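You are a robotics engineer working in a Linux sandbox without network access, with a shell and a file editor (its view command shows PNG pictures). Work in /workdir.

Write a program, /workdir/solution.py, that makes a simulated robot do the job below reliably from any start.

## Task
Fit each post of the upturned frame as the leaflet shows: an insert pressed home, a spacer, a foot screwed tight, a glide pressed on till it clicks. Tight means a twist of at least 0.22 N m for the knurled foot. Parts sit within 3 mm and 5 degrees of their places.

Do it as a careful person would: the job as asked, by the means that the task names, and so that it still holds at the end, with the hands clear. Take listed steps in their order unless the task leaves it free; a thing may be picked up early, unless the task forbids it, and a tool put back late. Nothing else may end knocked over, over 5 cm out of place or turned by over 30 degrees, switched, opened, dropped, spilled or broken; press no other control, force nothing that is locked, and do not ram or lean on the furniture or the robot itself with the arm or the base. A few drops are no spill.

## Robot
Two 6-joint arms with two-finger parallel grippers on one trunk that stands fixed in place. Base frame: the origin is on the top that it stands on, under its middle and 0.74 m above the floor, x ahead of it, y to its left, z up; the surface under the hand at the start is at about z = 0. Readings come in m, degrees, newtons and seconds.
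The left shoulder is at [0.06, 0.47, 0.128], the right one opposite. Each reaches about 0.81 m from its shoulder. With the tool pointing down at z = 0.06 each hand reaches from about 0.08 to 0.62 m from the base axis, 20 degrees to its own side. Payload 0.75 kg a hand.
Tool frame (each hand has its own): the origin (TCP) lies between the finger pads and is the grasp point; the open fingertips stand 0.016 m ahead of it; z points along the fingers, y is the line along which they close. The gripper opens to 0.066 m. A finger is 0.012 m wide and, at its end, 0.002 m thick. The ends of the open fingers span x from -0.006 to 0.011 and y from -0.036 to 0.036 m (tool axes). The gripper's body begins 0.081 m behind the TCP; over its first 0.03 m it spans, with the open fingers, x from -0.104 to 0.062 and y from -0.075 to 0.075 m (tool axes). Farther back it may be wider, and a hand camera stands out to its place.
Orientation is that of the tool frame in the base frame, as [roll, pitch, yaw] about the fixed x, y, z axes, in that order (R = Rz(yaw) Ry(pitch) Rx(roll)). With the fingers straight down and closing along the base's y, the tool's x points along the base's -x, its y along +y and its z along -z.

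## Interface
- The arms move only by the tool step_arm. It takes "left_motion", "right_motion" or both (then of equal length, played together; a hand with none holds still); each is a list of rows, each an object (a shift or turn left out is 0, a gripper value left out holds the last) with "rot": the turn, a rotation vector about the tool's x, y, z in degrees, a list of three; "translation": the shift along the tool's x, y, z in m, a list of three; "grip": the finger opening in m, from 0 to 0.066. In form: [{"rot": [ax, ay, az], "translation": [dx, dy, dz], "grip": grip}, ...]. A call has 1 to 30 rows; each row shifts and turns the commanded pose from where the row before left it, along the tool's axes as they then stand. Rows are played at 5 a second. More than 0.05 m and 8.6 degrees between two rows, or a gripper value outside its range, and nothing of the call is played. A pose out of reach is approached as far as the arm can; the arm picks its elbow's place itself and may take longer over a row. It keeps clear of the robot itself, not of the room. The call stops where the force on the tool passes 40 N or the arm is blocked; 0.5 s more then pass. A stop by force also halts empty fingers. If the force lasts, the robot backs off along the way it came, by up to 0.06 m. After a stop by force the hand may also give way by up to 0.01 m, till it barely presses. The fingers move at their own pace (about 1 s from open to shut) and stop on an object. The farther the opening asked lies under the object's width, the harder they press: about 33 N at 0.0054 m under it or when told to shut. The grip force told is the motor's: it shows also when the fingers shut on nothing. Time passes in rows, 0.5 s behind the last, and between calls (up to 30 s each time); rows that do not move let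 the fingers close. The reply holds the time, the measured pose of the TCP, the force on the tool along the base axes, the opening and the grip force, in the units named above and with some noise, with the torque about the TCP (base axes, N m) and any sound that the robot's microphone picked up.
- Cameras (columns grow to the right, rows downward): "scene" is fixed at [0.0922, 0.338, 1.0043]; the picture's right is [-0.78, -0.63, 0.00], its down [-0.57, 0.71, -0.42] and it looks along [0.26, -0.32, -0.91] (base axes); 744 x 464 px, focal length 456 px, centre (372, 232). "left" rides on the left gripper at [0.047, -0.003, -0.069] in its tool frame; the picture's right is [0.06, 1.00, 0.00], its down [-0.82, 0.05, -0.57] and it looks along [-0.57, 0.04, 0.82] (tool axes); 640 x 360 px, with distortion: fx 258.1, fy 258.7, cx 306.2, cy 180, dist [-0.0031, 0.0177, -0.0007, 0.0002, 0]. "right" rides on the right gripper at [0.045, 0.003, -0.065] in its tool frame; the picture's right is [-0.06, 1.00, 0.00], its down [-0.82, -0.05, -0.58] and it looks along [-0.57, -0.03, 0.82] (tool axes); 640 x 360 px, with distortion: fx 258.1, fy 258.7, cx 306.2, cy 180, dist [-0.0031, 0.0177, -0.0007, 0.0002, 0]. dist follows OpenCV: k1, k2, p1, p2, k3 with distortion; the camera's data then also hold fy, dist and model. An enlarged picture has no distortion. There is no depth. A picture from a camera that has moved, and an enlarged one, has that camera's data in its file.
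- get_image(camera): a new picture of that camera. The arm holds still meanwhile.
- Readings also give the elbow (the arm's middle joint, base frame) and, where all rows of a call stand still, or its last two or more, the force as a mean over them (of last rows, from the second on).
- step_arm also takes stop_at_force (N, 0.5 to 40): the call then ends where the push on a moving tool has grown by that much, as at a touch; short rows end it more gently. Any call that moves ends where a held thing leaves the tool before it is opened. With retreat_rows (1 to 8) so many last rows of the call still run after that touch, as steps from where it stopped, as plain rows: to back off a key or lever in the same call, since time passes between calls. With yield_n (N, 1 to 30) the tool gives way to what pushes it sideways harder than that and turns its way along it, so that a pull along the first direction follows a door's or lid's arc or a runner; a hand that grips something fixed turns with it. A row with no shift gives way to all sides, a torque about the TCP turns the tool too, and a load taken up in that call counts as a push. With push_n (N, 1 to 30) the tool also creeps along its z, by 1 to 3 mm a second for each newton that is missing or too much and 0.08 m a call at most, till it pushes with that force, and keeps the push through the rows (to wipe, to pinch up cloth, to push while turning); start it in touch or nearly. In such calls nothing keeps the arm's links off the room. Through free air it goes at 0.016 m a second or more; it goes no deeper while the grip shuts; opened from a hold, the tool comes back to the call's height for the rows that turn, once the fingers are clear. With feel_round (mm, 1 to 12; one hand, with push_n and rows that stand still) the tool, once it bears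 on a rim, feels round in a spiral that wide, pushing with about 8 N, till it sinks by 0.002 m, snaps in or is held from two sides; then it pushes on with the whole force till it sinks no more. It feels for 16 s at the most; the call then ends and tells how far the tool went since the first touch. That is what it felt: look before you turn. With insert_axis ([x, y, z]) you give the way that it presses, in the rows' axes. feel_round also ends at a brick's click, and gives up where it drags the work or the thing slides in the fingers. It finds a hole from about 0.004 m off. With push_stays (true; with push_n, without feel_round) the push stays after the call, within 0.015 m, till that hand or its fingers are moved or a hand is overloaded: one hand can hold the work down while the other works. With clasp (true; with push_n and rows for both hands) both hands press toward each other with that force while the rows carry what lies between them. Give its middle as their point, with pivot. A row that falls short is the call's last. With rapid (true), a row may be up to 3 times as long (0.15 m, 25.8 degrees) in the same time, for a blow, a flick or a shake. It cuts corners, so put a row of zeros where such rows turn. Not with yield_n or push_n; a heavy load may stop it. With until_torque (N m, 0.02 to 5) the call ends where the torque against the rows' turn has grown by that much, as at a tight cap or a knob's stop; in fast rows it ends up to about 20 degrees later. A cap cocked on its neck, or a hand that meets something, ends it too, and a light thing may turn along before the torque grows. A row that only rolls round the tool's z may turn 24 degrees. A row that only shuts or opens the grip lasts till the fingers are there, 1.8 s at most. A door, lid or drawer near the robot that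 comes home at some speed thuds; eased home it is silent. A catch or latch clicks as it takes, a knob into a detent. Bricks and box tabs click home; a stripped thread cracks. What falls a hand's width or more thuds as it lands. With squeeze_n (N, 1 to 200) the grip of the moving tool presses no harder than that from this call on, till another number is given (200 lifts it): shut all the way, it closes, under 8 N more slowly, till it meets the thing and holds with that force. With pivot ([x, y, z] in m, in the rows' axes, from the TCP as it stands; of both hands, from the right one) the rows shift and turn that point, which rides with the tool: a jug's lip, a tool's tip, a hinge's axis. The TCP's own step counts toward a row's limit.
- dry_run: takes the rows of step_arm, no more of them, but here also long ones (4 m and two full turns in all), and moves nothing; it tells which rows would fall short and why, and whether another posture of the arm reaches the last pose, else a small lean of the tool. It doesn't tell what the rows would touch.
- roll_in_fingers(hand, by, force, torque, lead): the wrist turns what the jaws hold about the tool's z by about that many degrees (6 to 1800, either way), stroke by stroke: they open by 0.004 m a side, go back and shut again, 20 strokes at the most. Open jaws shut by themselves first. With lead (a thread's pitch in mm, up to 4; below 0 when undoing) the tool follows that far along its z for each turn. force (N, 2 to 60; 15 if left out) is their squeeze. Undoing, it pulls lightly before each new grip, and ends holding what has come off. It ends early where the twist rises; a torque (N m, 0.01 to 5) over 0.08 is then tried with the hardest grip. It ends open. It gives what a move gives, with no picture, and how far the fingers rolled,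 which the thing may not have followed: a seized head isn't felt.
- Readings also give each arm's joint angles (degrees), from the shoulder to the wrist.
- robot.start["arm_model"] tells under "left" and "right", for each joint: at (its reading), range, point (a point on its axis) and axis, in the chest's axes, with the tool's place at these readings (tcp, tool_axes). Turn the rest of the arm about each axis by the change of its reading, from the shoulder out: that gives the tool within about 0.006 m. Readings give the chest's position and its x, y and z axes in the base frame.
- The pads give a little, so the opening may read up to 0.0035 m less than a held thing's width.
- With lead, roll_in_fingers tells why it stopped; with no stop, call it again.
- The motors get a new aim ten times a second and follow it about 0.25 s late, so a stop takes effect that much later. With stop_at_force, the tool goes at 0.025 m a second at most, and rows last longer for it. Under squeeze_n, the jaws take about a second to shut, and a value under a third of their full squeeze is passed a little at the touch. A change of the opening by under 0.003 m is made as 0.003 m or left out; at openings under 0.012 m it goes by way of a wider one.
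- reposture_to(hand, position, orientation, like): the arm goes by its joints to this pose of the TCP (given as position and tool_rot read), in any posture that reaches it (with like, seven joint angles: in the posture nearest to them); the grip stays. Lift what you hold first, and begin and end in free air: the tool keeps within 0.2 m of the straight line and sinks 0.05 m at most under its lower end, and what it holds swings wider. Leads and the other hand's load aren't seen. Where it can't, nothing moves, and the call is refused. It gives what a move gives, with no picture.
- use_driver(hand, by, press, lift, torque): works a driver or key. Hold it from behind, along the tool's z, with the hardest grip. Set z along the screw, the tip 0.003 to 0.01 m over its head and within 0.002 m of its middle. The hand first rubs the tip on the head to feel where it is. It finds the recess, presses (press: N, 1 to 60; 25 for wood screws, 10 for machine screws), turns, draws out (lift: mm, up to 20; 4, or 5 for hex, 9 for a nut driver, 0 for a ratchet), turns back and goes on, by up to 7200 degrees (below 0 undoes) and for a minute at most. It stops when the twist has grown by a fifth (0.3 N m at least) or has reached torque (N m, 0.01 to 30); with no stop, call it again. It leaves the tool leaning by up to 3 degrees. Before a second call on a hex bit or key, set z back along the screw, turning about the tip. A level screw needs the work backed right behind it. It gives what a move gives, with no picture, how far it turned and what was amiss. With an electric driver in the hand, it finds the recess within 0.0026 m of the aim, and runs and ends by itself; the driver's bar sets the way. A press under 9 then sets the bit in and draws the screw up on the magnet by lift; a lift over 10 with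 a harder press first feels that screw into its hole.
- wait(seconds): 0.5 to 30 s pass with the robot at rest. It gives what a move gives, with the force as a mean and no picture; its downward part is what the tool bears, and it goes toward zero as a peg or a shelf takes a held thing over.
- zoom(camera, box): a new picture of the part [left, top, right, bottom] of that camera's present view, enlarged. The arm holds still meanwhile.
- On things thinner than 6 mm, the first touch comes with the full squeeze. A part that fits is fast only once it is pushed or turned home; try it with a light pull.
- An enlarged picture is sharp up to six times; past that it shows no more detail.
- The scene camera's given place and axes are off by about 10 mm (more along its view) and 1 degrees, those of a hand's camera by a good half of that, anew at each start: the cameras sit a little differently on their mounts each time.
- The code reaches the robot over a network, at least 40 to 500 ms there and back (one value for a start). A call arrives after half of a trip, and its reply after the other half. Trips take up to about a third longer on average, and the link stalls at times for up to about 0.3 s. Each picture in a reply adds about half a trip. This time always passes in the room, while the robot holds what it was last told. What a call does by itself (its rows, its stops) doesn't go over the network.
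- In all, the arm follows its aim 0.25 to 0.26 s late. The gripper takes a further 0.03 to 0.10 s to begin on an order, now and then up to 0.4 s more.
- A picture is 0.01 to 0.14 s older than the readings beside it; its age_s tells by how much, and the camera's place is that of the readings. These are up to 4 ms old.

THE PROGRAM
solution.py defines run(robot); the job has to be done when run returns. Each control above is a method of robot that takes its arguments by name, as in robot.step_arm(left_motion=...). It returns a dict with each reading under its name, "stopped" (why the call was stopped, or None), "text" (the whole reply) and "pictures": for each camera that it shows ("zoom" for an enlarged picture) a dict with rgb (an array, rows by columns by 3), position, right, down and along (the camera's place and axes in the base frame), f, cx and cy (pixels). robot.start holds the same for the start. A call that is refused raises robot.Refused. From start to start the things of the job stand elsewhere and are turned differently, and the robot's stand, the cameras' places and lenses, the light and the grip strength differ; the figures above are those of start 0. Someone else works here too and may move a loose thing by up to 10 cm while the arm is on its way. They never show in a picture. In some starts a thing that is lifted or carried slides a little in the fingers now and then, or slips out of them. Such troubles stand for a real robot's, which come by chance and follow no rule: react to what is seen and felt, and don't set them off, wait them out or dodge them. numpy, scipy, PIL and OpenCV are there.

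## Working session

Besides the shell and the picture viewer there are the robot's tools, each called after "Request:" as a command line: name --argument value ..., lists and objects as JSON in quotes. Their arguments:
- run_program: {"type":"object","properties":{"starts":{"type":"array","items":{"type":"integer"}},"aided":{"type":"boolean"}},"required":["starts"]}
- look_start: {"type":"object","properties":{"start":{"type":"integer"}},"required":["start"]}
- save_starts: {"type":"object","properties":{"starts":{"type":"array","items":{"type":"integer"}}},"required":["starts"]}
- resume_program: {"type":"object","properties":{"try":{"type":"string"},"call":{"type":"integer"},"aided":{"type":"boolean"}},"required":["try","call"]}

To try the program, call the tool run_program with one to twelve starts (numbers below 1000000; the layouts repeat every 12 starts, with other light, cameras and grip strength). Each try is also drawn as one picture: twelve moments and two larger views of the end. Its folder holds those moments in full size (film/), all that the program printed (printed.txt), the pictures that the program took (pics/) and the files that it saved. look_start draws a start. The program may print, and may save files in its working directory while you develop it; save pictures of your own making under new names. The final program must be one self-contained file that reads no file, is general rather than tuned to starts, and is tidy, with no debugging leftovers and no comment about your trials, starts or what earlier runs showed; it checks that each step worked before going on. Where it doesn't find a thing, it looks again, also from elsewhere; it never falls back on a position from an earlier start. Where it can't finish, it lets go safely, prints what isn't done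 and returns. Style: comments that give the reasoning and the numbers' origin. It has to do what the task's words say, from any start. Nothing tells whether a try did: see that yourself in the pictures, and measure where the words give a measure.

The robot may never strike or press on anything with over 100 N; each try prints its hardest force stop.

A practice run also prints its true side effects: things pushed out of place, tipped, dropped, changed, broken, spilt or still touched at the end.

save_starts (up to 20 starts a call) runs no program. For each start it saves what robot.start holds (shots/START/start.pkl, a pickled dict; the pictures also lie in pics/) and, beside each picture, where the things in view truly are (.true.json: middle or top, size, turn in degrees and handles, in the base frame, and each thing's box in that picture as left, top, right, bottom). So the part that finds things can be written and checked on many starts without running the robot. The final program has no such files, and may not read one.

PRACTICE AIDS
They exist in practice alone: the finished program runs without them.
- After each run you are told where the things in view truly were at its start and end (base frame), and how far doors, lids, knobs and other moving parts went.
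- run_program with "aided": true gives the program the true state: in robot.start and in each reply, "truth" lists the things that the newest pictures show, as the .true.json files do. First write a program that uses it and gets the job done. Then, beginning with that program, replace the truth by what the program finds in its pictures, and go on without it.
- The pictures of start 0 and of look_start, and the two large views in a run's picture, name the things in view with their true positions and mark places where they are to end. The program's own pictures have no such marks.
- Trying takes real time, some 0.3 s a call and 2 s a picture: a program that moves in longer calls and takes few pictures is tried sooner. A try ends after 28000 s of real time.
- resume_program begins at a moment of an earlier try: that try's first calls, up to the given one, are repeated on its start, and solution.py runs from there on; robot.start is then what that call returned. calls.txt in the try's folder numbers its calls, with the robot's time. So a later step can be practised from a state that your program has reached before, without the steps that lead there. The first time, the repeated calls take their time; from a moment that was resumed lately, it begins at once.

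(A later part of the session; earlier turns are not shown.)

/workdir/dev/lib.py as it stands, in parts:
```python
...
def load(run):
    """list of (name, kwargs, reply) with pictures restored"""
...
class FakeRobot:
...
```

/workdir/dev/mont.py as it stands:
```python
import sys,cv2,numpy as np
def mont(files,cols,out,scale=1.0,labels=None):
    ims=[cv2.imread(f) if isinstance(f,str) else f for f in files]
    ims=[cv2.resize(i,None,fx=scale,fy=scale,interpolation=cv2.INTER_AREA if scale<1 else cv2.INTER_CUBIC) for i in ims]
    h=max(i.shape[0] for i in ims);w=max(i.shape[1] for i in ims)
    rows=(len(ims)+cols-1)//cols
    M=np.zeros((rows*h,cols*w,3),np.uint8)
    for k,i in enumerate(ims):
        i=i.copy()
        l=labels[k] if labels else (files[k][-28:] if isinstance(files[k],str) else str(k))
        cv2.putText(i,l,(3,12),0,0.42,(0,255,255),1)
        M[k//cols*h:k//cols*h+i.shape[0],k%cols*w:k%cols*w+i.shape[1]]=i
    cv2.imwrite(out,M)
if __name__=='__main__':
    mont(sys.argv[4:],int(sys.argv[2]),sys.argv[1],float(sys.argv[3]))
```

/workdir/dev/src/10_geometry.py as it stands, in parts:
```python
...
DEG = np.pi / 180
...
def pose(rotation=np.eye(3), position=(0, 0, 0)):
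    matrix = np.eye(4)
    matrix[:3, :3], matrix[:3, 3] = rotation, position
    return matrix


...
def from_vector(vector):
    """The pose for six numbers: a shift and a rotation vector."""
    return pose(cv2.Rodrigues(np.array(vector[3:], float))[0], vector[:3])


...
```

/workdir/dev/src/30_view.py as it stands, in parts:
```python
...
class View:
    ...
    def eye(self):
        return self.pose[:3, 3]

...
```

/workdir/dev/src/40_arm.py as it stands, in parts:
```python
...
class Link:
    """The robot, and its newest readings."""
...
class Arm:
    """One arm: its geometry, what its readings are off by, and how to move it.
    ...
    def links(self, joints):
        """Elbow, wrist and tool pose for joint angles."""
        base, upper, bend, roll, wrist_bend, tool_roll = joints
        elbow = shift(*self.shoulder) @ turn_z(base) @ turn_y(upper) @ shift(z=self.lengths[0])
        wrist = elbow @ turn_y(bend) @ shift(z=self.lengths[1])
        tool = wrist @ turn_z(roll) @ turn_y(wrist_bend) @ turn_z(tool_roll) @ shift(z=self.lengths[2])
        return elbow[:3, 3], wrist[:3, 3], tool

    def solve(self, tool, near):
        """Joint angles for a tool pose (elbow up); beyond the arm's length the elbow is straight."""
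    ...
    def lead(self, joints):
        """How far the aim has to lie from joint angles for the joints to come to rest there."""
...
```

```bash
cd /workdir/runs && cat 010_start5/out.txt | cut -c1-330
```

```text
50 survey 21 ['i', 'i', 'i', 'i', 's', 's', 's', 's', 'f', 'f', 'f', 'f', 'g', 'g', 'g', 'g'] [array([ 0. , -0.1,  0.1,  0.6,  0. , -0.1,  0. , -0. , -0.1,  0.5, -0.8, -1.2,  0.1,  0.3,  0.2]), array([ 0.2,  0.2, -0.1,  0.5, -0.9,  2.2, -0.3, -0.7,  0.3,  0.6,  0.2,  1.3, -0.3, -0.3,  0.1])]
 take insert left 0 0 1.79 [-0.1 -1.6  0. ] 0.2
  gripped [-0.2 -0.5 -0.3] 0.0372 28.2
  load 0.84 135 [-0.8 -1.   0.1  0.2  0.7 -0.5]
  post 0.85 292 [ 0.2  0.6 -0.9 -0.  -0.2  0.1]
  offered 7 [ 0.   0.2 22.4]
   down 68 [-0.1  0.6  1.9] [-2.8, 4.3, 12.3] 
   push 69 [-0.1  0.7  1.9] [-3.3, 5.2, 16.0] 
   push 70 [-0.1  0.8  1.1] [-6.1, 8.5, 25.0] heard: snap
   open 71 [0.  0.6 1.2] [0.8, -0.4, -0.8] 
  post 0.83 452 [-0.3 -0.3  1.4 -0.1 -0.1  0. ]
  truth [('frame', [0.332, 0.12, 0.06], 0, -90.0), ('insert', [0.256, 0.245, 0.115], 0, 90.0)]
 take insert left 0 3 1.78 [-0.2 -0.9  1.4] 0.2
  gripped [-0.3  0.3  0.3] 0.0372 28.0
  load 0.98 133 [ 1.1 -1.  -0.1 -0.  -0.6 -0.4]
  post 0.91 137 [ 0.3  0.5 -1.6 -0.2 -0.1 -0. ]
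  offered 7 [ 0.6  0.3 21.4]
   down 92 [-0.8  0.5  1.9] [1.4, -3.4, 3.3] 
   push 93 [-0.8  0.4  1.5] [-0.6, 2.1, 15.1] 
   push 94 [-0.6  0.1  0.3] [-3.5, 8.2, 25.4] heard: snap
   open 95 [-0.8  0.2  0.4] [-0.8, 0.6, 0.0] 
  post 0.83 204 [-1.5  0.4 -0.1 -0.4  0.1  0.2]
  truth [('frame', [0.332, 0.12, 0.06], 0, -90.0), ('insert', [0.257, -0.005, 0.115], 0, -90.0)]
 take insert left 20 7 1.69 [-1.2 -0.2 -0.3] 0.2
  gripped [-0.9 -0.8 -0.6] 0.0372 28.0
  load 0.8 147 [ 0.1 -1.  -1.8 -0.   0.4 -0.1]
  post 0.97 108 [ 0.1 -0.1 -0.   0.1 -0.  -0.4]
  offered 7 [ 0.1 -0.6 21.9]
   down 115 [ 0.1 -0.5 19.6] [1.8, 0.8, 11.3] 
   feel 116 [-1.1  1.9  1.5] [0.2, 1.1, 2.1] stopped in row 5 (left hand): it sank and bears again, or is held from two sides; the commanded pose is now the measured one
   push 117 [-1.   1.1  0.6] [-6.0, 9.4, 14.0] 
   push 118 [ 0.3 -0.9  0.8] [-9.5, 14.1, 25.0] 
   open 119 [-0.2 -0.4  1.2] [-1.5, 1.7, 0.1] 
  post 0.93 171 [-1.7 -0.5  1.2 -0.2 -0.3 -0.3]
  truth [('frame', [0.332, 0.119, 0.06], 0, -90.0), ('insert', [0.407, -0.006, 0.116], 0, 0.0)]
 take insert left 20 17 1.71 [ 0.6  0.5 -0.7] 0.5
  gripped [ 1.1  1.3 -0.9] 0.0372 27.7
  load 0.81 146 [-0.1 -1.  -2.2  0.1  0.8 -0.4]
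  post 1.0 82 [ 0.7  0.8 -0.1  0.   0.1  0.4]
  offered 7 [ 0.3 -0.1 22. ]
   down 139 [-0.2 -0.2  1.8] [-1.4, 1.6, 7.2] 
   push 140 [ 0.1 -0.1  1.4] [-7.0, 3.4, 15.7] 
   push 141 [ 1.4 -0.7  0.8] [-11.4, 6.5, 25.9] 
   open 142 [ 1.4 -0.5  1.4] [1.2, -0.1, -0.2] 
  post 0.98 128 [-0.4 -0.3  2.1  0.2  0.1 -0.5]
  truth [('frame', [0.333, 0.118, 0.06], 0, -90.0), ('insert', [0.409, 0.243, 0.116], 0, 180.0)]
 take spacer left 0 0 1.7 [ 0.4 -0.6 -0.5] 0.5
  gripped [-1.2  0.4 -1.3] 0.0245 28.0
  load 0.82 74 [-1.3 -0.8 -1.4  0.8  0.7  0. ]
  post 0.78 237 [-0.7 -0.3  0.3  0.   0.2  0.3]
  offered 4 [ 0.4 -0.4  5.4]
   down 159 [ 0.4 -0.4 -0.7] [0.4, 0.8, 6.5] 
   open 160 [ 2.3  1.  -0.2] [0.2, -0.1, 0.6] 
  post 0.81 319 [-0.2 -0.2  0.3  0.   0.2  0. ]
  truth [('frame', [0.333, 0.118, 0.06], 0, -90.0), ('spacer', [0.259, 0.244, 0.132], 0, 33.0), ('insert', [0.258, 0.244, 0.115], 0, 90.0)]
 take spacer left 0 0 1.62 [ 0.2 -0.1 -0.5] 0.5
  gripped [-0.5 -0.5 -1.4] 0.0248 27.9
  load 0.84 75 [-1.2 -1.1 -0.1 -1.4  1.1  0. ]
  post 0.84 211 [ 0.2  0.9 -0.7 -0.6 -0.1 -0. ]
  offered 7 [ 0.4 -0.2  4.3]
   down 179 [ 0.7 -0.6  2.3] [1.2, -2.3, 6.6] 
   feel 180 [-1.5  0.8 -0. ] [0.9, 0.9, 1.6] stopped in row 5 (left hand): it sank and bears again, or is held from two sides; the commanded pose is now the measured one
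   open 181 [-4.7 -0.   0.4] [-1.4, 0.0, -0.6] 
  post 0.78 230 [-0.3 -0.   0.2 -0.8  0.1 -0. ]
  truth [('frame', [0.333, 0.118, 0.06], 0, -90.0), ('spacer', [0.257, -0.006, 0.132], 0, 22.0), ('insert', [0.258, -0.006, 0.115], 0, -90.0)]
 take spacer left 20 1 1.65 [ 1.2 -0.3 -1. ] 0.2
  gripped [0.4 0.3 0.7] 0.0248 28.2
  load 0.88 82 [-1.2 -0.8 -0.7  0.4  0.1 -0.4]
  post 0.98 90 [-0.4 -0.1 -0.7 -0.1 -0.1  0.6]
  offered 9 [-0.5  1.4  3.8]
   down 203 [ 1.1 -0.1  1.3] [2.8, -3.1, 5.9] 
   open 204 [0.3 0.7 1.1] [-1.0, 3.1, -1.3] 
  post 0.94 121 [ 0.3  0.1  1.4  0.1  0.1 -0.4]
  truth [('frame', [0.333, 0.118, 0.06], 0, -90.0), ('spacer', [0.408, -0.006, 0.133], 0, -38.0), ('insert', [0.408, -0.007, 0.116], 0, 0.0)]
 take spacer left 0 13 1.71 [-0.3 -0.6  0. ] 0.0
  gripped [ 1.1  0.4 -1.2] 0.025 28.0
  load 0.78 78 [-0.2 -0.9 -0.9  1.   1.2 -0.1]
  post 0.88 154 [-0.3 -1.6  1.2  0.1  0.1 -0.5]
  offered 7 [ 0.1 -0.4  6.4]
   down 225 [ 0.1 -0.5  2.1] [-0.1, -0.9, 1.3] 
   feel 226 [-5.   2.7 -1.7] [0.9, -0.9, 4.9] stopped in row 5 (left hand): it sank and bears again, or is held from two sides; the commanded pose is now the measured one
   open 227 [-4.6  2.8 -1.6] [-0.2, -0.5, 1.4] 
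  post 0.83 165 [1.4 3.3 0.3 0.1 0.3 0.7]
  truth [('frame', [0.331, 0.119, 0.06], 0, -89.0), ('spacer', [0.405, 0.245, 0.133], 0, -120.0), ('insert', [0.405, 0.244, 0.116], 0, -179.0)]
end 230 422.57625126838684 31.889717293
```

```bash
cd /workdir/runs && tail -22 010_start1/out.txt | cut -c1-200; cd ../dev; cat > t15.py <<'E'
from lib import *
def jac(a,q):
    T=a.links(q)[2]; J=[]
    for j in range(6):
        U=a.links(q+1e-5*np.eye(6)[j])[2]; J.append(np.r_[U[:3,3]-T[:3,3],Rotation.from_matrix(U[:3,:3]@T[:3,:3].T).as_rotvec()]/1e-5)
    return np.array(J)
for run in ('010_start5','010_start1','009_start4','009_start3'):
    L=load(run); link=Link(FakeRobot(L)); a=Arm(link,'left'); T=None; D=[]
    for n,k,r in L:
        if n=='reposture_to' and k['hand']=='left': T=pose(Rotation.from_euler('xyz',k['orientation'],degrees=True).as_matrix(),k['position'])
        if n=='step_arm' and 'left_motion' in k and T is not None:
            if r['stopped'] or 'push_n' in k: T=None; continue
            for row in k['left_motion']: T=T@from_vector(np.r_[row.get('translation',[0,0,0]),np.array(row.get('rot',[0,0,0]))*DEG])
            link.readings=r; a.aim=a.solve(T,np.zeros(6)); q=a.joints
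            D.append(np.r_[a.aim-q-a.lead(q),-jac(a,q)@np.r_[r['left_ft_force'],r['left_torque']]])
    D=np.array(D); print(run,len(D),[(round(np.polyfit(D[:,j],D[:,6+j],1)[0]),round(np.corrcoef(D[:,j],D[:,6+j])[0,1],2)) for j in range(6)])
E
python t15.py | sed 's/np.float64//g'
```

```text
   open 94 [ 0.6 -0.1 -0.7] [0.2, -0.3, -0.5] 
  post 0.86 334 [-0.1 -0.1 -1.2 -0.1 -0.2  0. ]
  truth [('frame', [0.231, 0.169, 0.06], 0, 52.0), ('insert', [0.095, 0.116, 0.115], 0, 52.0)]
 take insert left 0 15 1.76 [ 1.6 -0.1  0.2] 0.2
  gripped [-0.8 -0.1 -1.1] 0.0372 33.0
  load 0.83 129 [0.7 0.5 2.1 0.1 0.7 0.4]
  post 0.69 146 [-0.5  0.5 -0.4 -0.1 -0.1 -0.1]
  offered 6 [-0.1 -0.  22. ]
   down 113 [ 0.3 -0.   3.7] [0.6, -2.1, 2.0] 
   push 114 [ 0.7 -0.4 -0.3] [0.0, 1.0, 16.3] 
   push 115 [ 1.4 -0.7 -1.8] [-2.7, 7.8, 26.5] heard: snap
   open 116 [ 1.1 -1.2 -1.8] [1.0, -2.1, 0.3] 
  post 0.7 178 [-0.3 -0.2 -0.8  0.1 -0.2  0.1]
  truth [('frame', [0.231, 0.169, 0.06], 0, 52.0), ('insert', [0.213, 0.024, 0.115], 0, 142.0)]
Traceback (most recent call last):
  File "solution.py", line 1523, in run
    load=take(room,w,p,hold); n=robot.n
  File "solution.py", line 1393, in take
    raise Trouble(f"the {kind.name} is not where it was")
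<run_path>.Trouble: the insert is not where it was

end 123 223.6946952342987 32.782411998
010_start5 132 [(10, (0.23)), (20, (0.19)), (59, (0.62)), (-1, (-0.02)), (-7, (-0.07)), (2, (0.45))]
010_start1 55 [(12, (0.31)), (23, (0.37)), (77, (0.78)), (-2, (-0.03)), (-14, (-0.13)), (4, (0.73))]
009_start4 100 [(2, (0.03)), (-14, (-0.45)), (62, (0.7)), (2, (0.05)), (-8, (-0.07)), (4, (0.68))]
009_start3 99 [(11, (0.21)), (-22, (-0.53)), (77, (0.78)), (8, (0.13)), (-1, (-0.0)), (4, (0.71))]
```

```bash
cd /workdir && ls && ls dev dev/src runs && wc -l dev/src/*
```

```text
dev
pics
runs
shots
solution.py
start0
dev:
a.png
b.png
base.py
build.py
cams.pkl
e1.py
e2.py
e3.py
e4.py
e5.py
e6.py
e7.py
e8.py
kin.py
lib.py
mont.py
rec.py
src
t1.py
t10.py
t11.py
t12.py
t13.py
t14.py
t15.py
t2.py
t3.py
t4.py
t5.py
t6.py
t7.py
t8.py
t9.py
v0.py
v1.py

dev/src:
10_geometry.py
20_shapes.py
30_view.py
40_arm.py
50_room.py
60_survey.py
65_parts.py
70_hands.py
80_job.py

runs:
002_start4
003_start4
004_start16
004_start4
004_start6
005_start6
006_start6
007_start3
008_start10
008_start2
008_start5
009_start3
009_start4
010_start1
010_start5
   93 dev/src/10_geometry.py
  184 dev/src/20_shapes.py
  195 dev/src/30_view.py
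  235 dev/src/40_arm.py
  114 dev/src/50_room.py
  293 dev/src/60_survey.py
  165 dev/src/65_parts.py
  130 dev/src/70_hands.py
   59 dev/src/80_job.py
 1468 total
```

```bash
cd /workdir/dev && cat src/10_geometry* src/20_shapes* src/30_view*
```

```text
import copy
import functools
import itertools

import cv2
import numpy as np
from scipy.optimize import least_squares
from scipy.spatial.transform import Rotation

MM = 0.001
DEG = np.pi / 180
UP = np.array([0.0, 0.0, 1.0])


class Trouble(Exception):
    """A step did not work out; the text says what was seen or felt."""


# ---------------------------------------------------------------------------
# Poses (4 x 4 matrices)
# ---------------------------------------------------------------------------

def pose(rotation=np.eye(3), position=(0, 0, 0)):
    matrix = np.eye(4)
    matrix[:3, :3], matrix[:3, 3] = rotation, position
    return matrix


def shift(x=0.0, y=0.0, z=0.0):
    return pose(position=(x, y, z))


def turn_x(angle):
    c, s = np.cos(angle), np.sin(angle)
    return np.array([[1, 0, 0, 0], [0, c, -s, 0], [0, s, c, 0], [0, 0, 0, 1.0]])


def turn_y(angle):
    c, s = np.cos(angle), np.sin(angle)
    return np.array([[c, 0, s, 0], [0, 1, 0, 0], [-s, 0, c, 0], [0, 0, 0, 1.0]])


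def turn_z(angle):
    c, s = np.cos(angle), np.sin(angle)
    return np.array([[c, -s, 0, 0], [s, c, 0, 0], [0, 0, 1, 0], [0, 0, 0, 1.0]])


def inverse(matrix):
    return pose(matrix[:3, :3].T, -matrix[:3, 3] @ matrix[:3, :3])


def from_vector(vector):
    """The pose for six numbers: a shift and a rotation vector."""
    return pose(cv2.Rodrigues(np.array(vector[3:], float))[0], vector[:3])


def to_vector(matrix):
    return np.r_[matrix[:3, 3], Rotation.from_matrix(matrix[:3, :3]).as_rotvec()]


def between(first, second, share):
    return first @ from_vector(share * to_vector(inverse(first) @ second))


def place(matrix, points):
    return np.asarray(points) @ matrix[:3, :3].T + matrix[:3, 3]


def unit(vectors):
    return vectors / np.maximum(np.linalg.norm(vectors, axis=-1, keepdims=True), 1e-12)


def wrap(angle, period=2 * np.pi):
    return (angle + period / 2) % period - period / 2


def heading(vector):
    return np.arctan2(vector[1], vector[0])


def lean(matrix):
    """The angle between a pose's z axis and the vertical."""
    return np.arccos(np.clip(matrix[2, 2], -1, 1))


def distance(first, second):
    return np.linalg.norm(first[:3, 3] - second[:3, 3])


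def tool_attitude(azimuth, tilt=0.0):
    """Fingers down and closing across the azimuth, then tilted to point along it."""
    return turn_z(azimuth) @ turn_y(np.pi - tilt)


# ---------------------------------------------------------------------------
# Shapes
# ---------------------------------------------------------------------------

class Prism:
    """A rounded rectangle (a disc, if all rounding) drawn out along its own z; sizes in mm."""

    def __init__(self, half_x, half_y, radius, bottom, top, at=np.eye(4), rims=True):
        self.core = np.array([half_x - radius, half_y - radius]) * MM
        self.radius, self.ends = radius * MM, (bottom * MM, top * MM)
        self.at, self.rims = at, rims
        # For ray casting it is the inside of 24 side planes and two end planes.
        around = np.arange(24) * np.pi / 12
        sides = np.c_[np.cos(around), np.sin(around), np.zeros(24)]
        reach = np.abs(sides[:, :2]) @ self.core + self.radius * np.cos(np.pi / 24)
        self.normals = np.vstack([sides, UP, -UP]) @ at[:3, :3].T
        self.offsets = np.r_[reach, self.ends[1], -self.ends[0]] + self.normals @ at[:3, 3]

    def moved(self, by):
        other = copy.copy(self)
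        other.at, other.normals = by @ self.at, self.normals @ by[:3, :3].T
        other.offsets = self.offsets + other.normals @ by[:3, 3]
        return other

    def entry(self, eye, rays):
        """How many ray lengths from the eye each ray enters; infinite where it misses."""
        slope = rays @ self.normals.T
        cross = (self.offsets - self.normals @ eye) / np.where(slope == 0, 1e-12, slope)
        first = np.where(slope < 0, cross, -np.inf).max(axis=1)
        last = np.where(slope >= 0, cross, np.inf).min(axis=1)
        return np.where((first < last) & (last > 0), first, np.inf)

    def gap(self, points):
        """The distance of points from the surface, negative inside."""
        local = place(inverse(self.at), points)
        side = np.abs(local[..., :2]) - self.core
        side = (np.linalg.norm(np.maximum(side, 0), axis=-1)
                + np.minimum(side.max(axis=-1), 0) - self.radius)
        end = np.maximum(self.ends[0] - local[..., 2], local[..., 2] - self.ends[1])
        return (np.hypot(np.maximum(side, 0), np.maximum(end, 0))
                + np.minimum(np.maximum(side, end), 0))

    def section(self, step):
        """Points round the cross-section and their outward normals."""
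        points, normals = [], []
        on_arc = max(2, int(np.ceil(self.radius * np.pi / 2 / step)))
        for quarter, signs in enumerate([(1, 1), (-1, 1), (-1, -1), (1, -1)]):
            angles = (quarter + (np.arange(on_arc) + 0.5) / on_arc) * np.pi / 2
            normals.append(np.c_[np.cos(angles), np.sin(angles)])
            points.append(self.core * signs + self.radius * normals[-1])
            normal, along = turn_z((quarter + 1) * np.pi / 2)[:2, :2].T
            length = 2 * self.core[quarter % 2]
            count = int(round(length / step))
            normals.append(np.tile(normal, (count, 1)))
            points.append(self.core * signs + self.radius * normal
                          + np.outer((np.arange(count) + 0.5) / max(count, 1) * length, along))
        return np.vstack(points), np.vstack(normals)

    def ring(self, height, step):
        """The cross-section at a height: points, tangents and outward directions."""
        points, normals = self.section(step)
        outward = np.c_[normals, np.zeros(len(points))]
        return np.c_[points, np.full(len(points), height)], np.cross(UP, outward), outward

    def outline(self, eye, step):
        """Where the surface turns away from the eye: points, tangents, outward directions."""
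        eye = place(inverse(self.at), eye)
        pieces = []
        for height, sign in zip(self.ends, (-1, 1)) if self.rims else ():
            points, tangents, outward = self.ring(height, step)
            side_seen = ((eye - points) * outward).sum(axis=1) > 0
            keep = side_seen != ((eye[2] - height) * sign > 0)
            pieces.append((points[keep], tangents[keep], outward[keep] + sign * UP))
        around = (np.arange(360) + 0.5) * DEG
        normals = np.c_[np.cos(around), np.sin(around)]
        points = np.sign(normals) * self.core + self.radius * normals
        seen = ((eye[:2] - points) * normals).sum(axis=1) > 0
        heights = np.arange(self.ends[0] + step / 2, self.ends[1], step)
        ones = np.ones((len(heights), 1))
        for i in np.flatnonzero(seen != np.roll(seen, -1)):
            i = i if seen[i] else (i + 1) % 360
            pieces.append((np.c_[ones * points[i], heights], ones * UP,
                           ones * np.r_[normals[i], 0]))
        pieces.append((np.zeros((0, 3)),) * 3)
        points, tangents, outward = (np.vstack(part) for part in zip(*pieces))
        return place(self.at, points), tangents @ self.at[:3, :3].T, outward @ self.at[:3, :3].T


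def disc(radius, bottom, top):
    return Prism(radius, radius, radius, bottom, top)


def square(half, radius, bottom, top, at=np.eye(4)):
    return Prism(half, half, radius, bottom, top, at)


class Shape:
    """Solid prisms of some paint, and the edges by which a picture shows where they are.

    Marks are further rings that show on it: (prism, height in mm, side it is seen from, how many
    mm it may lie under the surface). Edges below `lowest` (mm) are left out.
    """

    def __init__(self, solids, paint=None, marks=(), lowest=-np.inf):
        self.solids, self.marks, self.lowest = solids, list(marks), lowest * MM
        self.solid_paints, self.mark_paints = [paint] * len(solids), [paint] * len(marks)

    def joined(self, other, at):
        both = copy.copy(self)
        both.solids = self.solids + [solid.moved(at) for solid in other.solids]
        both.marks = self.marks + [(prism.moved(at), *rest) for prism, *rest in other.marks]
        both.solid_paints = self.solid_paints + other.solid_paints
        both.mark_paints = self.mark_paints + other.mark_paints
        return both

    def entries(self, eye, rays):
        return np.array([solid.entry(eye, rays) for solid in self.solids])

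    def entry(self, eye, rays):
        return self.entries(eye, rays).min(axis=0)

    def gap(self, points):
        return np.min([solid.gap(points) for solid in self.solids], axis=0)

    def edges(self, eye, step, pixel):
        """Edge points, tangents, normals of their planes of sight, and which rim black things."""
        pieces = [solid.outline(eye, step) for solid in self.solids]
        for prism, height, side, _ in self.marks:
            points, tangents, outward = prism.ring(height * MM, step)
            points = place(prism.at, points)
            # At a grazing angle a ring cannot be told from its neighbours.
            facing = unit(eye - points)[:, 2] * side > 0.35
            pieces.append((points[facing], tangents[facing], outward[facing]))
        counts = [len(piece[0]) for piece in pieces]
        paints = np.repeat(self.solid_paints + self.mark_paints, counts)
        sunk = np.repeat([np.nan] * len(self.solids) + [mark[3] * MM for mark in self.marks], counts)
        points, tangents, outward = (np.vstack(part) for part in zip(*pieces))
        rays = points - eye
        ranges = np.linalg.norm(rays, axis=1)
        normals = unit(np.cross(rays, tangents))
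        normals *= np.sign((normals * outward).sum(axis=1))[:, None]
        # An outline shows only where something of another paint lies beside it.
        aside = normals * ranges[:, None] * pixel
        beside = np.minimum(self.entries(eye, rays + aside), self.entries(eye, rays + 4 * aside))
        free = ~(np.isfinite(beside) & (np.array(self.solid_paints)[:, None] == paints)).any(axis=0)
        covered = (1 - self.entry(eye, rays + aside / 4)) * ranges
        keep = np.where(np.isnan(sunk), free & (covered < 2 * MM), ~free & (covered < 0.5 * MM + 2 * sunk))
        keep &= points[:, 2] > self.lowest
        return points[keep], tangents[keep], normals[keep], (np.isnan(sunk) & (paints == "black"))[keep]


POST_TOP = 120 * MM
POST_PLACES = [shift(x * MM, y * MM) for x, y in [(125, 75), (-125, 75), (-125, -75), (125, -75)]]


def frame_shape():
    solids = [square(19, 4, 0, 120, at) for at in POST_PLACES]
    for half_width, half_height, height in [(12.5, 15, 15.3), (9.8, 10.8, 80)]:
        for side in (1, -1):
            for half_length, aside, azimuth in [(104, 75, 0), (54, 125, np.pi / 2)]:
                at = turn_z(azimuth) @ shift(0, side * aside * MM, height * MM) @ turn_y(np.pi / 2)
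                solids.append(Prism(half_height, half_width, 6, -half_length, half_length, at,
                                    rims=False))
    # Near the table the glossy paint fades into the frame's own shadow.
    return Shape(solids, "black", lowest=14)


FRAME = frame_shape()

# The leaflet is an A3 board that leans back; its origin is the middle of its foot.
LEAFLET_LEAN = turn_y(27 * DEG)
LEAFLET = Shape([Prism(1, 210, 0.5, 0, 297, LEAFLET_LEAN)], "white")
LEAFLET_STAND = Shape([Prism(45, 205, 1, -60, 200, LEAFLET_LEAN @ shift(46 * MM)),
                       Prism(50, 205, 1, 0, 90, shift(140 * MM))])

# The parts as they stand when fitted, each with its origin at its lower end; measured in close-ups.
INSERT = Shape([square(19, 4, 20, 28.6), square(15.5, 2, 0, 20)], "black",
               marks=[(disc(9, 0, 0), 26, 1, 3)])
SPACER = Shape([disc(13, 0, 12)], "brass",
               marks=[(disc(6.3, 0, 0), 12, 1, 0), (disc(6.3, 0, 0), 0, -1, 0)])
FOOT = Shape([disc(5, 0, 22), disc(21, 22, 34), disc(14.5, 34, 40)], "steel",
             marks=[(disc(14.2, 0, 0), 40, 1, 0), (disc(20.7, 0, 0), 34, 1, 0), (disc(20.7, 0, 0), 22, -1, 0)])
GLIDE = Shape([disc(19.4, 0, 11.5)], "red")

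# ---------------------------------------------------------------------------
# Pictures
# ---------------------------------------------------------------------------

def camera_pose(picture):
    axes = np.array([picture["right"], picture["down"], picture["along"]]).T
    return pose(Rotation.from_matrix(axes).as_matrix(), picture["position"])


def sample(image, pixels):
    """The image's values at pixel positions of any array shape."""
    flat = np.clip(pixels, -1e4, 1e4).astype(np.float32).reshape(-1, 2)
    # cv2.remap wants a map of moderate width and height.
    padded = np.resize(flat, (len(flat) // 256 + 1, 256, 2))
    values = cv2.remap(image, padded, None, cv2.INTER_LINEAR, borderMode=cv2.BORDER_REPLICATE)
    values = values.reshape(-1, *image.shape[2:])[:len(flat)]
    return values.reshape(pixels.shape[:-1] + image.shape[2:])


DARK_LEVEL = 25     # grey levels; keeps the grain in black areas from counting as edges
FAINT_EDGE = 0.07   # the smallest relative step over two pixels that stands out from the grain


class View:
    """A picture with its camera, and the maps that things are looked for in."""

    def __init__(self, picture):
        self.rgb = np.asarray(picture["rgb"])
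        self.pose = camera_pose(picture)
        self.focal = np.array([picture["f"], picture.get("fy", picture["f"])], float)
        # The given centre counts from the picture's corner, arrays from the first pixel's middle.
        self.centre = np.array([picture["cx"], picture["cy"]]) - 0.5
        self.distortion = np.array(picture.get("dist", np.zeros(5)), float)
        self.size = np.array(self.rgb.shape[1::-1])
        self.hidden = np.zeros(self.rgb.shape[:2], np.uint8)

    @property
    @functools.lru_cache(maxsize=6)
    def channels(self):
        """Brightness, redness and yellowness.

        Steps in them are later divided by the brightness around, so that shade and exposure
        matter little; colour counts more, since a shadow's edge has none.
        """
        red, green, blue = np.moveaxis(cv2.GaussianBlur(self.rgb.astype(np.float32), (0, 0), 0.7), 2, 0)
        return np.dstack([(red + green + blue) / 3, red - green, (red + green) / 2 - blue])

    @property
    def eye(self):
        return self.pose[:3, 3]

    def project(self, points):
        points = place(inverse(self.pose), points)
        flat = points[..., :2] / np.maximum(points[..., 2:], 1e-3)
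        x, y = flat[..., 0], flat[..., 1]
        k1, k2, p1, p2, k3 = self.distortion
        r2 = np.minimum(x * x + y * y, 4.0)
        radial = 1 + r2 * (k1 + r2 * (k2 + r2 * k3))
        bent = np.stack([x * radial + 2 * p1 * x * y + p2 * (r2 + 2 * x * x),
                         y * radial + 2 * p2 * x * y + p1 * (r2 + 2 * y * y)], axis=-1)
        return bent * self.focal + self.centre

    def rays(self, pixels):
        flat = ((np.asarray(pixels, float) - self.centre) / self.focal).reshape(-1, 1, 2)
        flat = cv2.undistortPoints(flat, np.eye(3), self.distortion)[:, 0]
        return np.c_[flat, np.ones(len(flat))] @ self.pose[:3, :3].T

    def on_level(self, pixels, height):
        """Where the pixels' rays meet a level plane."""
        rays = self.rays(pixels)
        return self.eye + rays * (height - self.eye[2]) / np.minimum(rays[:, 2:], -1e-3)

    def shows(self, points, blockers=()):
        """Which points lie in the picture, behind neither the fingers nor a blocker."""
        pixels = self.project(points)
        seen = np.all((pixels > 2) & (pixels < self.size - 3), axis=-1)
        seen &= sample(self.hidden, pixels) == 0
        for thing in blockers:
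            back = inverse(thing.pose)
            eye = place(back, self.eye)
            seen[seen] = thing.shape.entry(eye, place(back, points[seen]) - eye) > 1
        return seen

    @functools.lru_cache(maxsize=3)
    def edge_field(self):
        """Per pixel the direction across the edge there, as a doubled angle of length up to 1."""
        level = cv2.GaussianBlur(self.channels[..., 0], (0, 0), 1.5)[..., None] + DARK_LEVEL
        dx = cv2.Sobel(self.channels, cv2.CV_32F, 1, 0, scale=0.25) / level
        dy = cv2.Sobel(self.channels, cv2.CV_32F, 0, 1, scale=0.25) / level
        field = np.dstack([(dx * dx - dy * dy).sum(axis=2), (2 * dx * dy).sum(axis=2)])
        field /= (dx * dx + dy * dy).sum(axis=2)[..., None] + (2 * FAINT_EDGE) ** 2
        field[self.hidden > 0] = 0
        return cv2.GaussianBlur(field, (0, 0), 1.0)


class Thing:
    """A shape at a pose."""

    def __init__(self, shape, at):
        self.shape, self.pose = shape, at

    def gap(self, points):
        return self.shape.gap(place(inverse(self.pose), points))


class Edges:
    """The edges that a thing should show in a view, as short pieces."""

    def __init__(self, view, thing, blockers=(), spacing=3.0):
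        eye = place(inverse(thing.pose), view.eye)
        pixel = 1 / view.focal[0]
        step = np.clip(spacing * pixel * np.linalg.norm(eye), 0.8 * MM, 4 * MM)
        points, tangents, normals, black = thing.shape.edges(eye, step, pixel)
        self.total = len(points)
        points = place(thing.pose, points)
        seen = view.shows(points, blockers)
        self.view, self.points = view, points[seen]
        self.normals = normals[seen] @ thing.pose[:3, :3].T
        self.rising = black[seen]
        self.pixels = view.project(self.points)
        tiny = 0.1 * MM
        along = unit(view.project(self.points + tiny * tangents[seen] @ thing.pose[:3, :3].T) - self.pixels)
        across = along[:, ::-1] * [1, -1]
        gain = ((view.project(self.points + tiny * self.normals) - self.pixels) * across).sum(axis=1)
        self.across, self.gain = across * np.sign(gain)[:, None], np.abs(gain) / tiny

    def slopes(self, about):
        """Pixels that each piece moves outward per shift and turn in the axes of a pose."""
        local, normals = place(inverse(about), self.points), self.normals @ about[:3, :3]
        return np.c_[normals, np.cross(local, normals)] * self.gain[:, None]

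    def offsets(self, window):
        """How far outward the picture's edge lies from each piece, and how strong it is."""
        steps = np.arange(-window - 1.5, window + 1.6, 0.5)
        profile = sample(self.view.channels,
                         self.pixels[:, None] + steps[:, None] * self.across[:, None])
        change = profile[:, 4:] - profile[:, :-4]
        strength = np.linalg.norm(change, axis=2)
        # A black thing is darker than whatever lies behind it.
        strength[self.rising] = np.maximum(change[self.rising, :, 0], 0)
        steps = steps[2:-2]
        level = (profile[:, 4:, 0] + profile[:, :-4, 0]) / 2 + DARK_LEVEL
        before, here, after = strength[:, :-2], strength[:, 1:-1], strength[:, 2:]
        peaks = np.where((here >= before) & (here > after), here / level[:, 1:-1], 0)
        rows = np.arange(len(peaks))
        best = np.argmax(np.sqrt(peaks) * np.exp(-0.5 * (steps[1:-1] / window) ** 2), axis=1)
        before, here, after = before[rows, best], here[rows, best], after[rows, best]
        vertex = 0.25 * (before - after) / np.minimum(before - 2 * here + after, -1e-6)
        return steps[best + 1] + np.clip(vertex, -0.25, 0.25), peaks[rows, best]

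    def agreement(self, moves):
        """For each move (a pose applied in the base frame): how well the picture bears it out."""
        moved = np.einsum("hij,nj->hni", moves[:, :3, :3], self.points) + moves[:, None, :3, 3]
        x, y = self.across.T
        field = sample(self.view.edge_field(), self.view.project(moved))
        return (field * np.c_[x * x - y * y, 2 * x * y]).sum(axis=(1, 2))


class Fit:
    """A thing's pose refined on the edges in some views.

    `spread` tells how far it may lie from where it was thought to be, as standard deviations of
    shift and turn in the axes of the pose `about`. `quality` is the share of its visible edges
    that the pictures show within a pixel, `seen` the share of its edges that is in view.
    """

    def __init__(self, views, thing, spread, about=None, blockers=(), windows=(4, 2.5, 1.5, 1.5),
                 start=None):
        about = thing.pose if about is None else about
        rest = inverse(about) @ thing.pose
        prior = np.diag(1 / np.maximum(spread, 1e-6) ** 2)
        self.shape, self.pose = thing.shape, thing.pose if start is None else start
        for window in windows:
            edges = [Edges(view, self, blockers) for view in views]
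            moved = self.pose @ inverse(rest)
            slopes = np.vstack([each.slopes(moved) for each in edges])
            offsets, strengths = np.hstack([each.offsets(window) for each in edges])
            so_far, step = to_vector(inverse(about) @ moved), np.zeros(6)
            # Neighbouring pieces err alike, so each counts as a measurement good to 1 pixel.
            for scale in window * np.array([1, 0.6, 0.35, 0.25, 0.25]):
                misses = offsets - slopes @ step
                weights = (strengths > FAINT_EDGE) / (1 + (misses / scale) ** 2)
                self.information = slopes.T @ (slopes * weights[:, None])
                step = np.linalg.solve(self.information + prior,
                                       slopes.T @ (weights * offsets) - prior @ so_far)
            self.pose = moved @ from_vector(step) @ rest
        self.count = len(offsets)
        self.support = ((strengths > FAINT_EDGE) & (np.abs(offsets - slopes @ step) < 1)).sum()
        self.quality = self.support / max(self.count, 1)
        self.seen = self.count / max(sum(each.total for each in edges), 1)

    def gap(self, points):
        return self.shape.gap(place(inverse(self.pose), points))
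```

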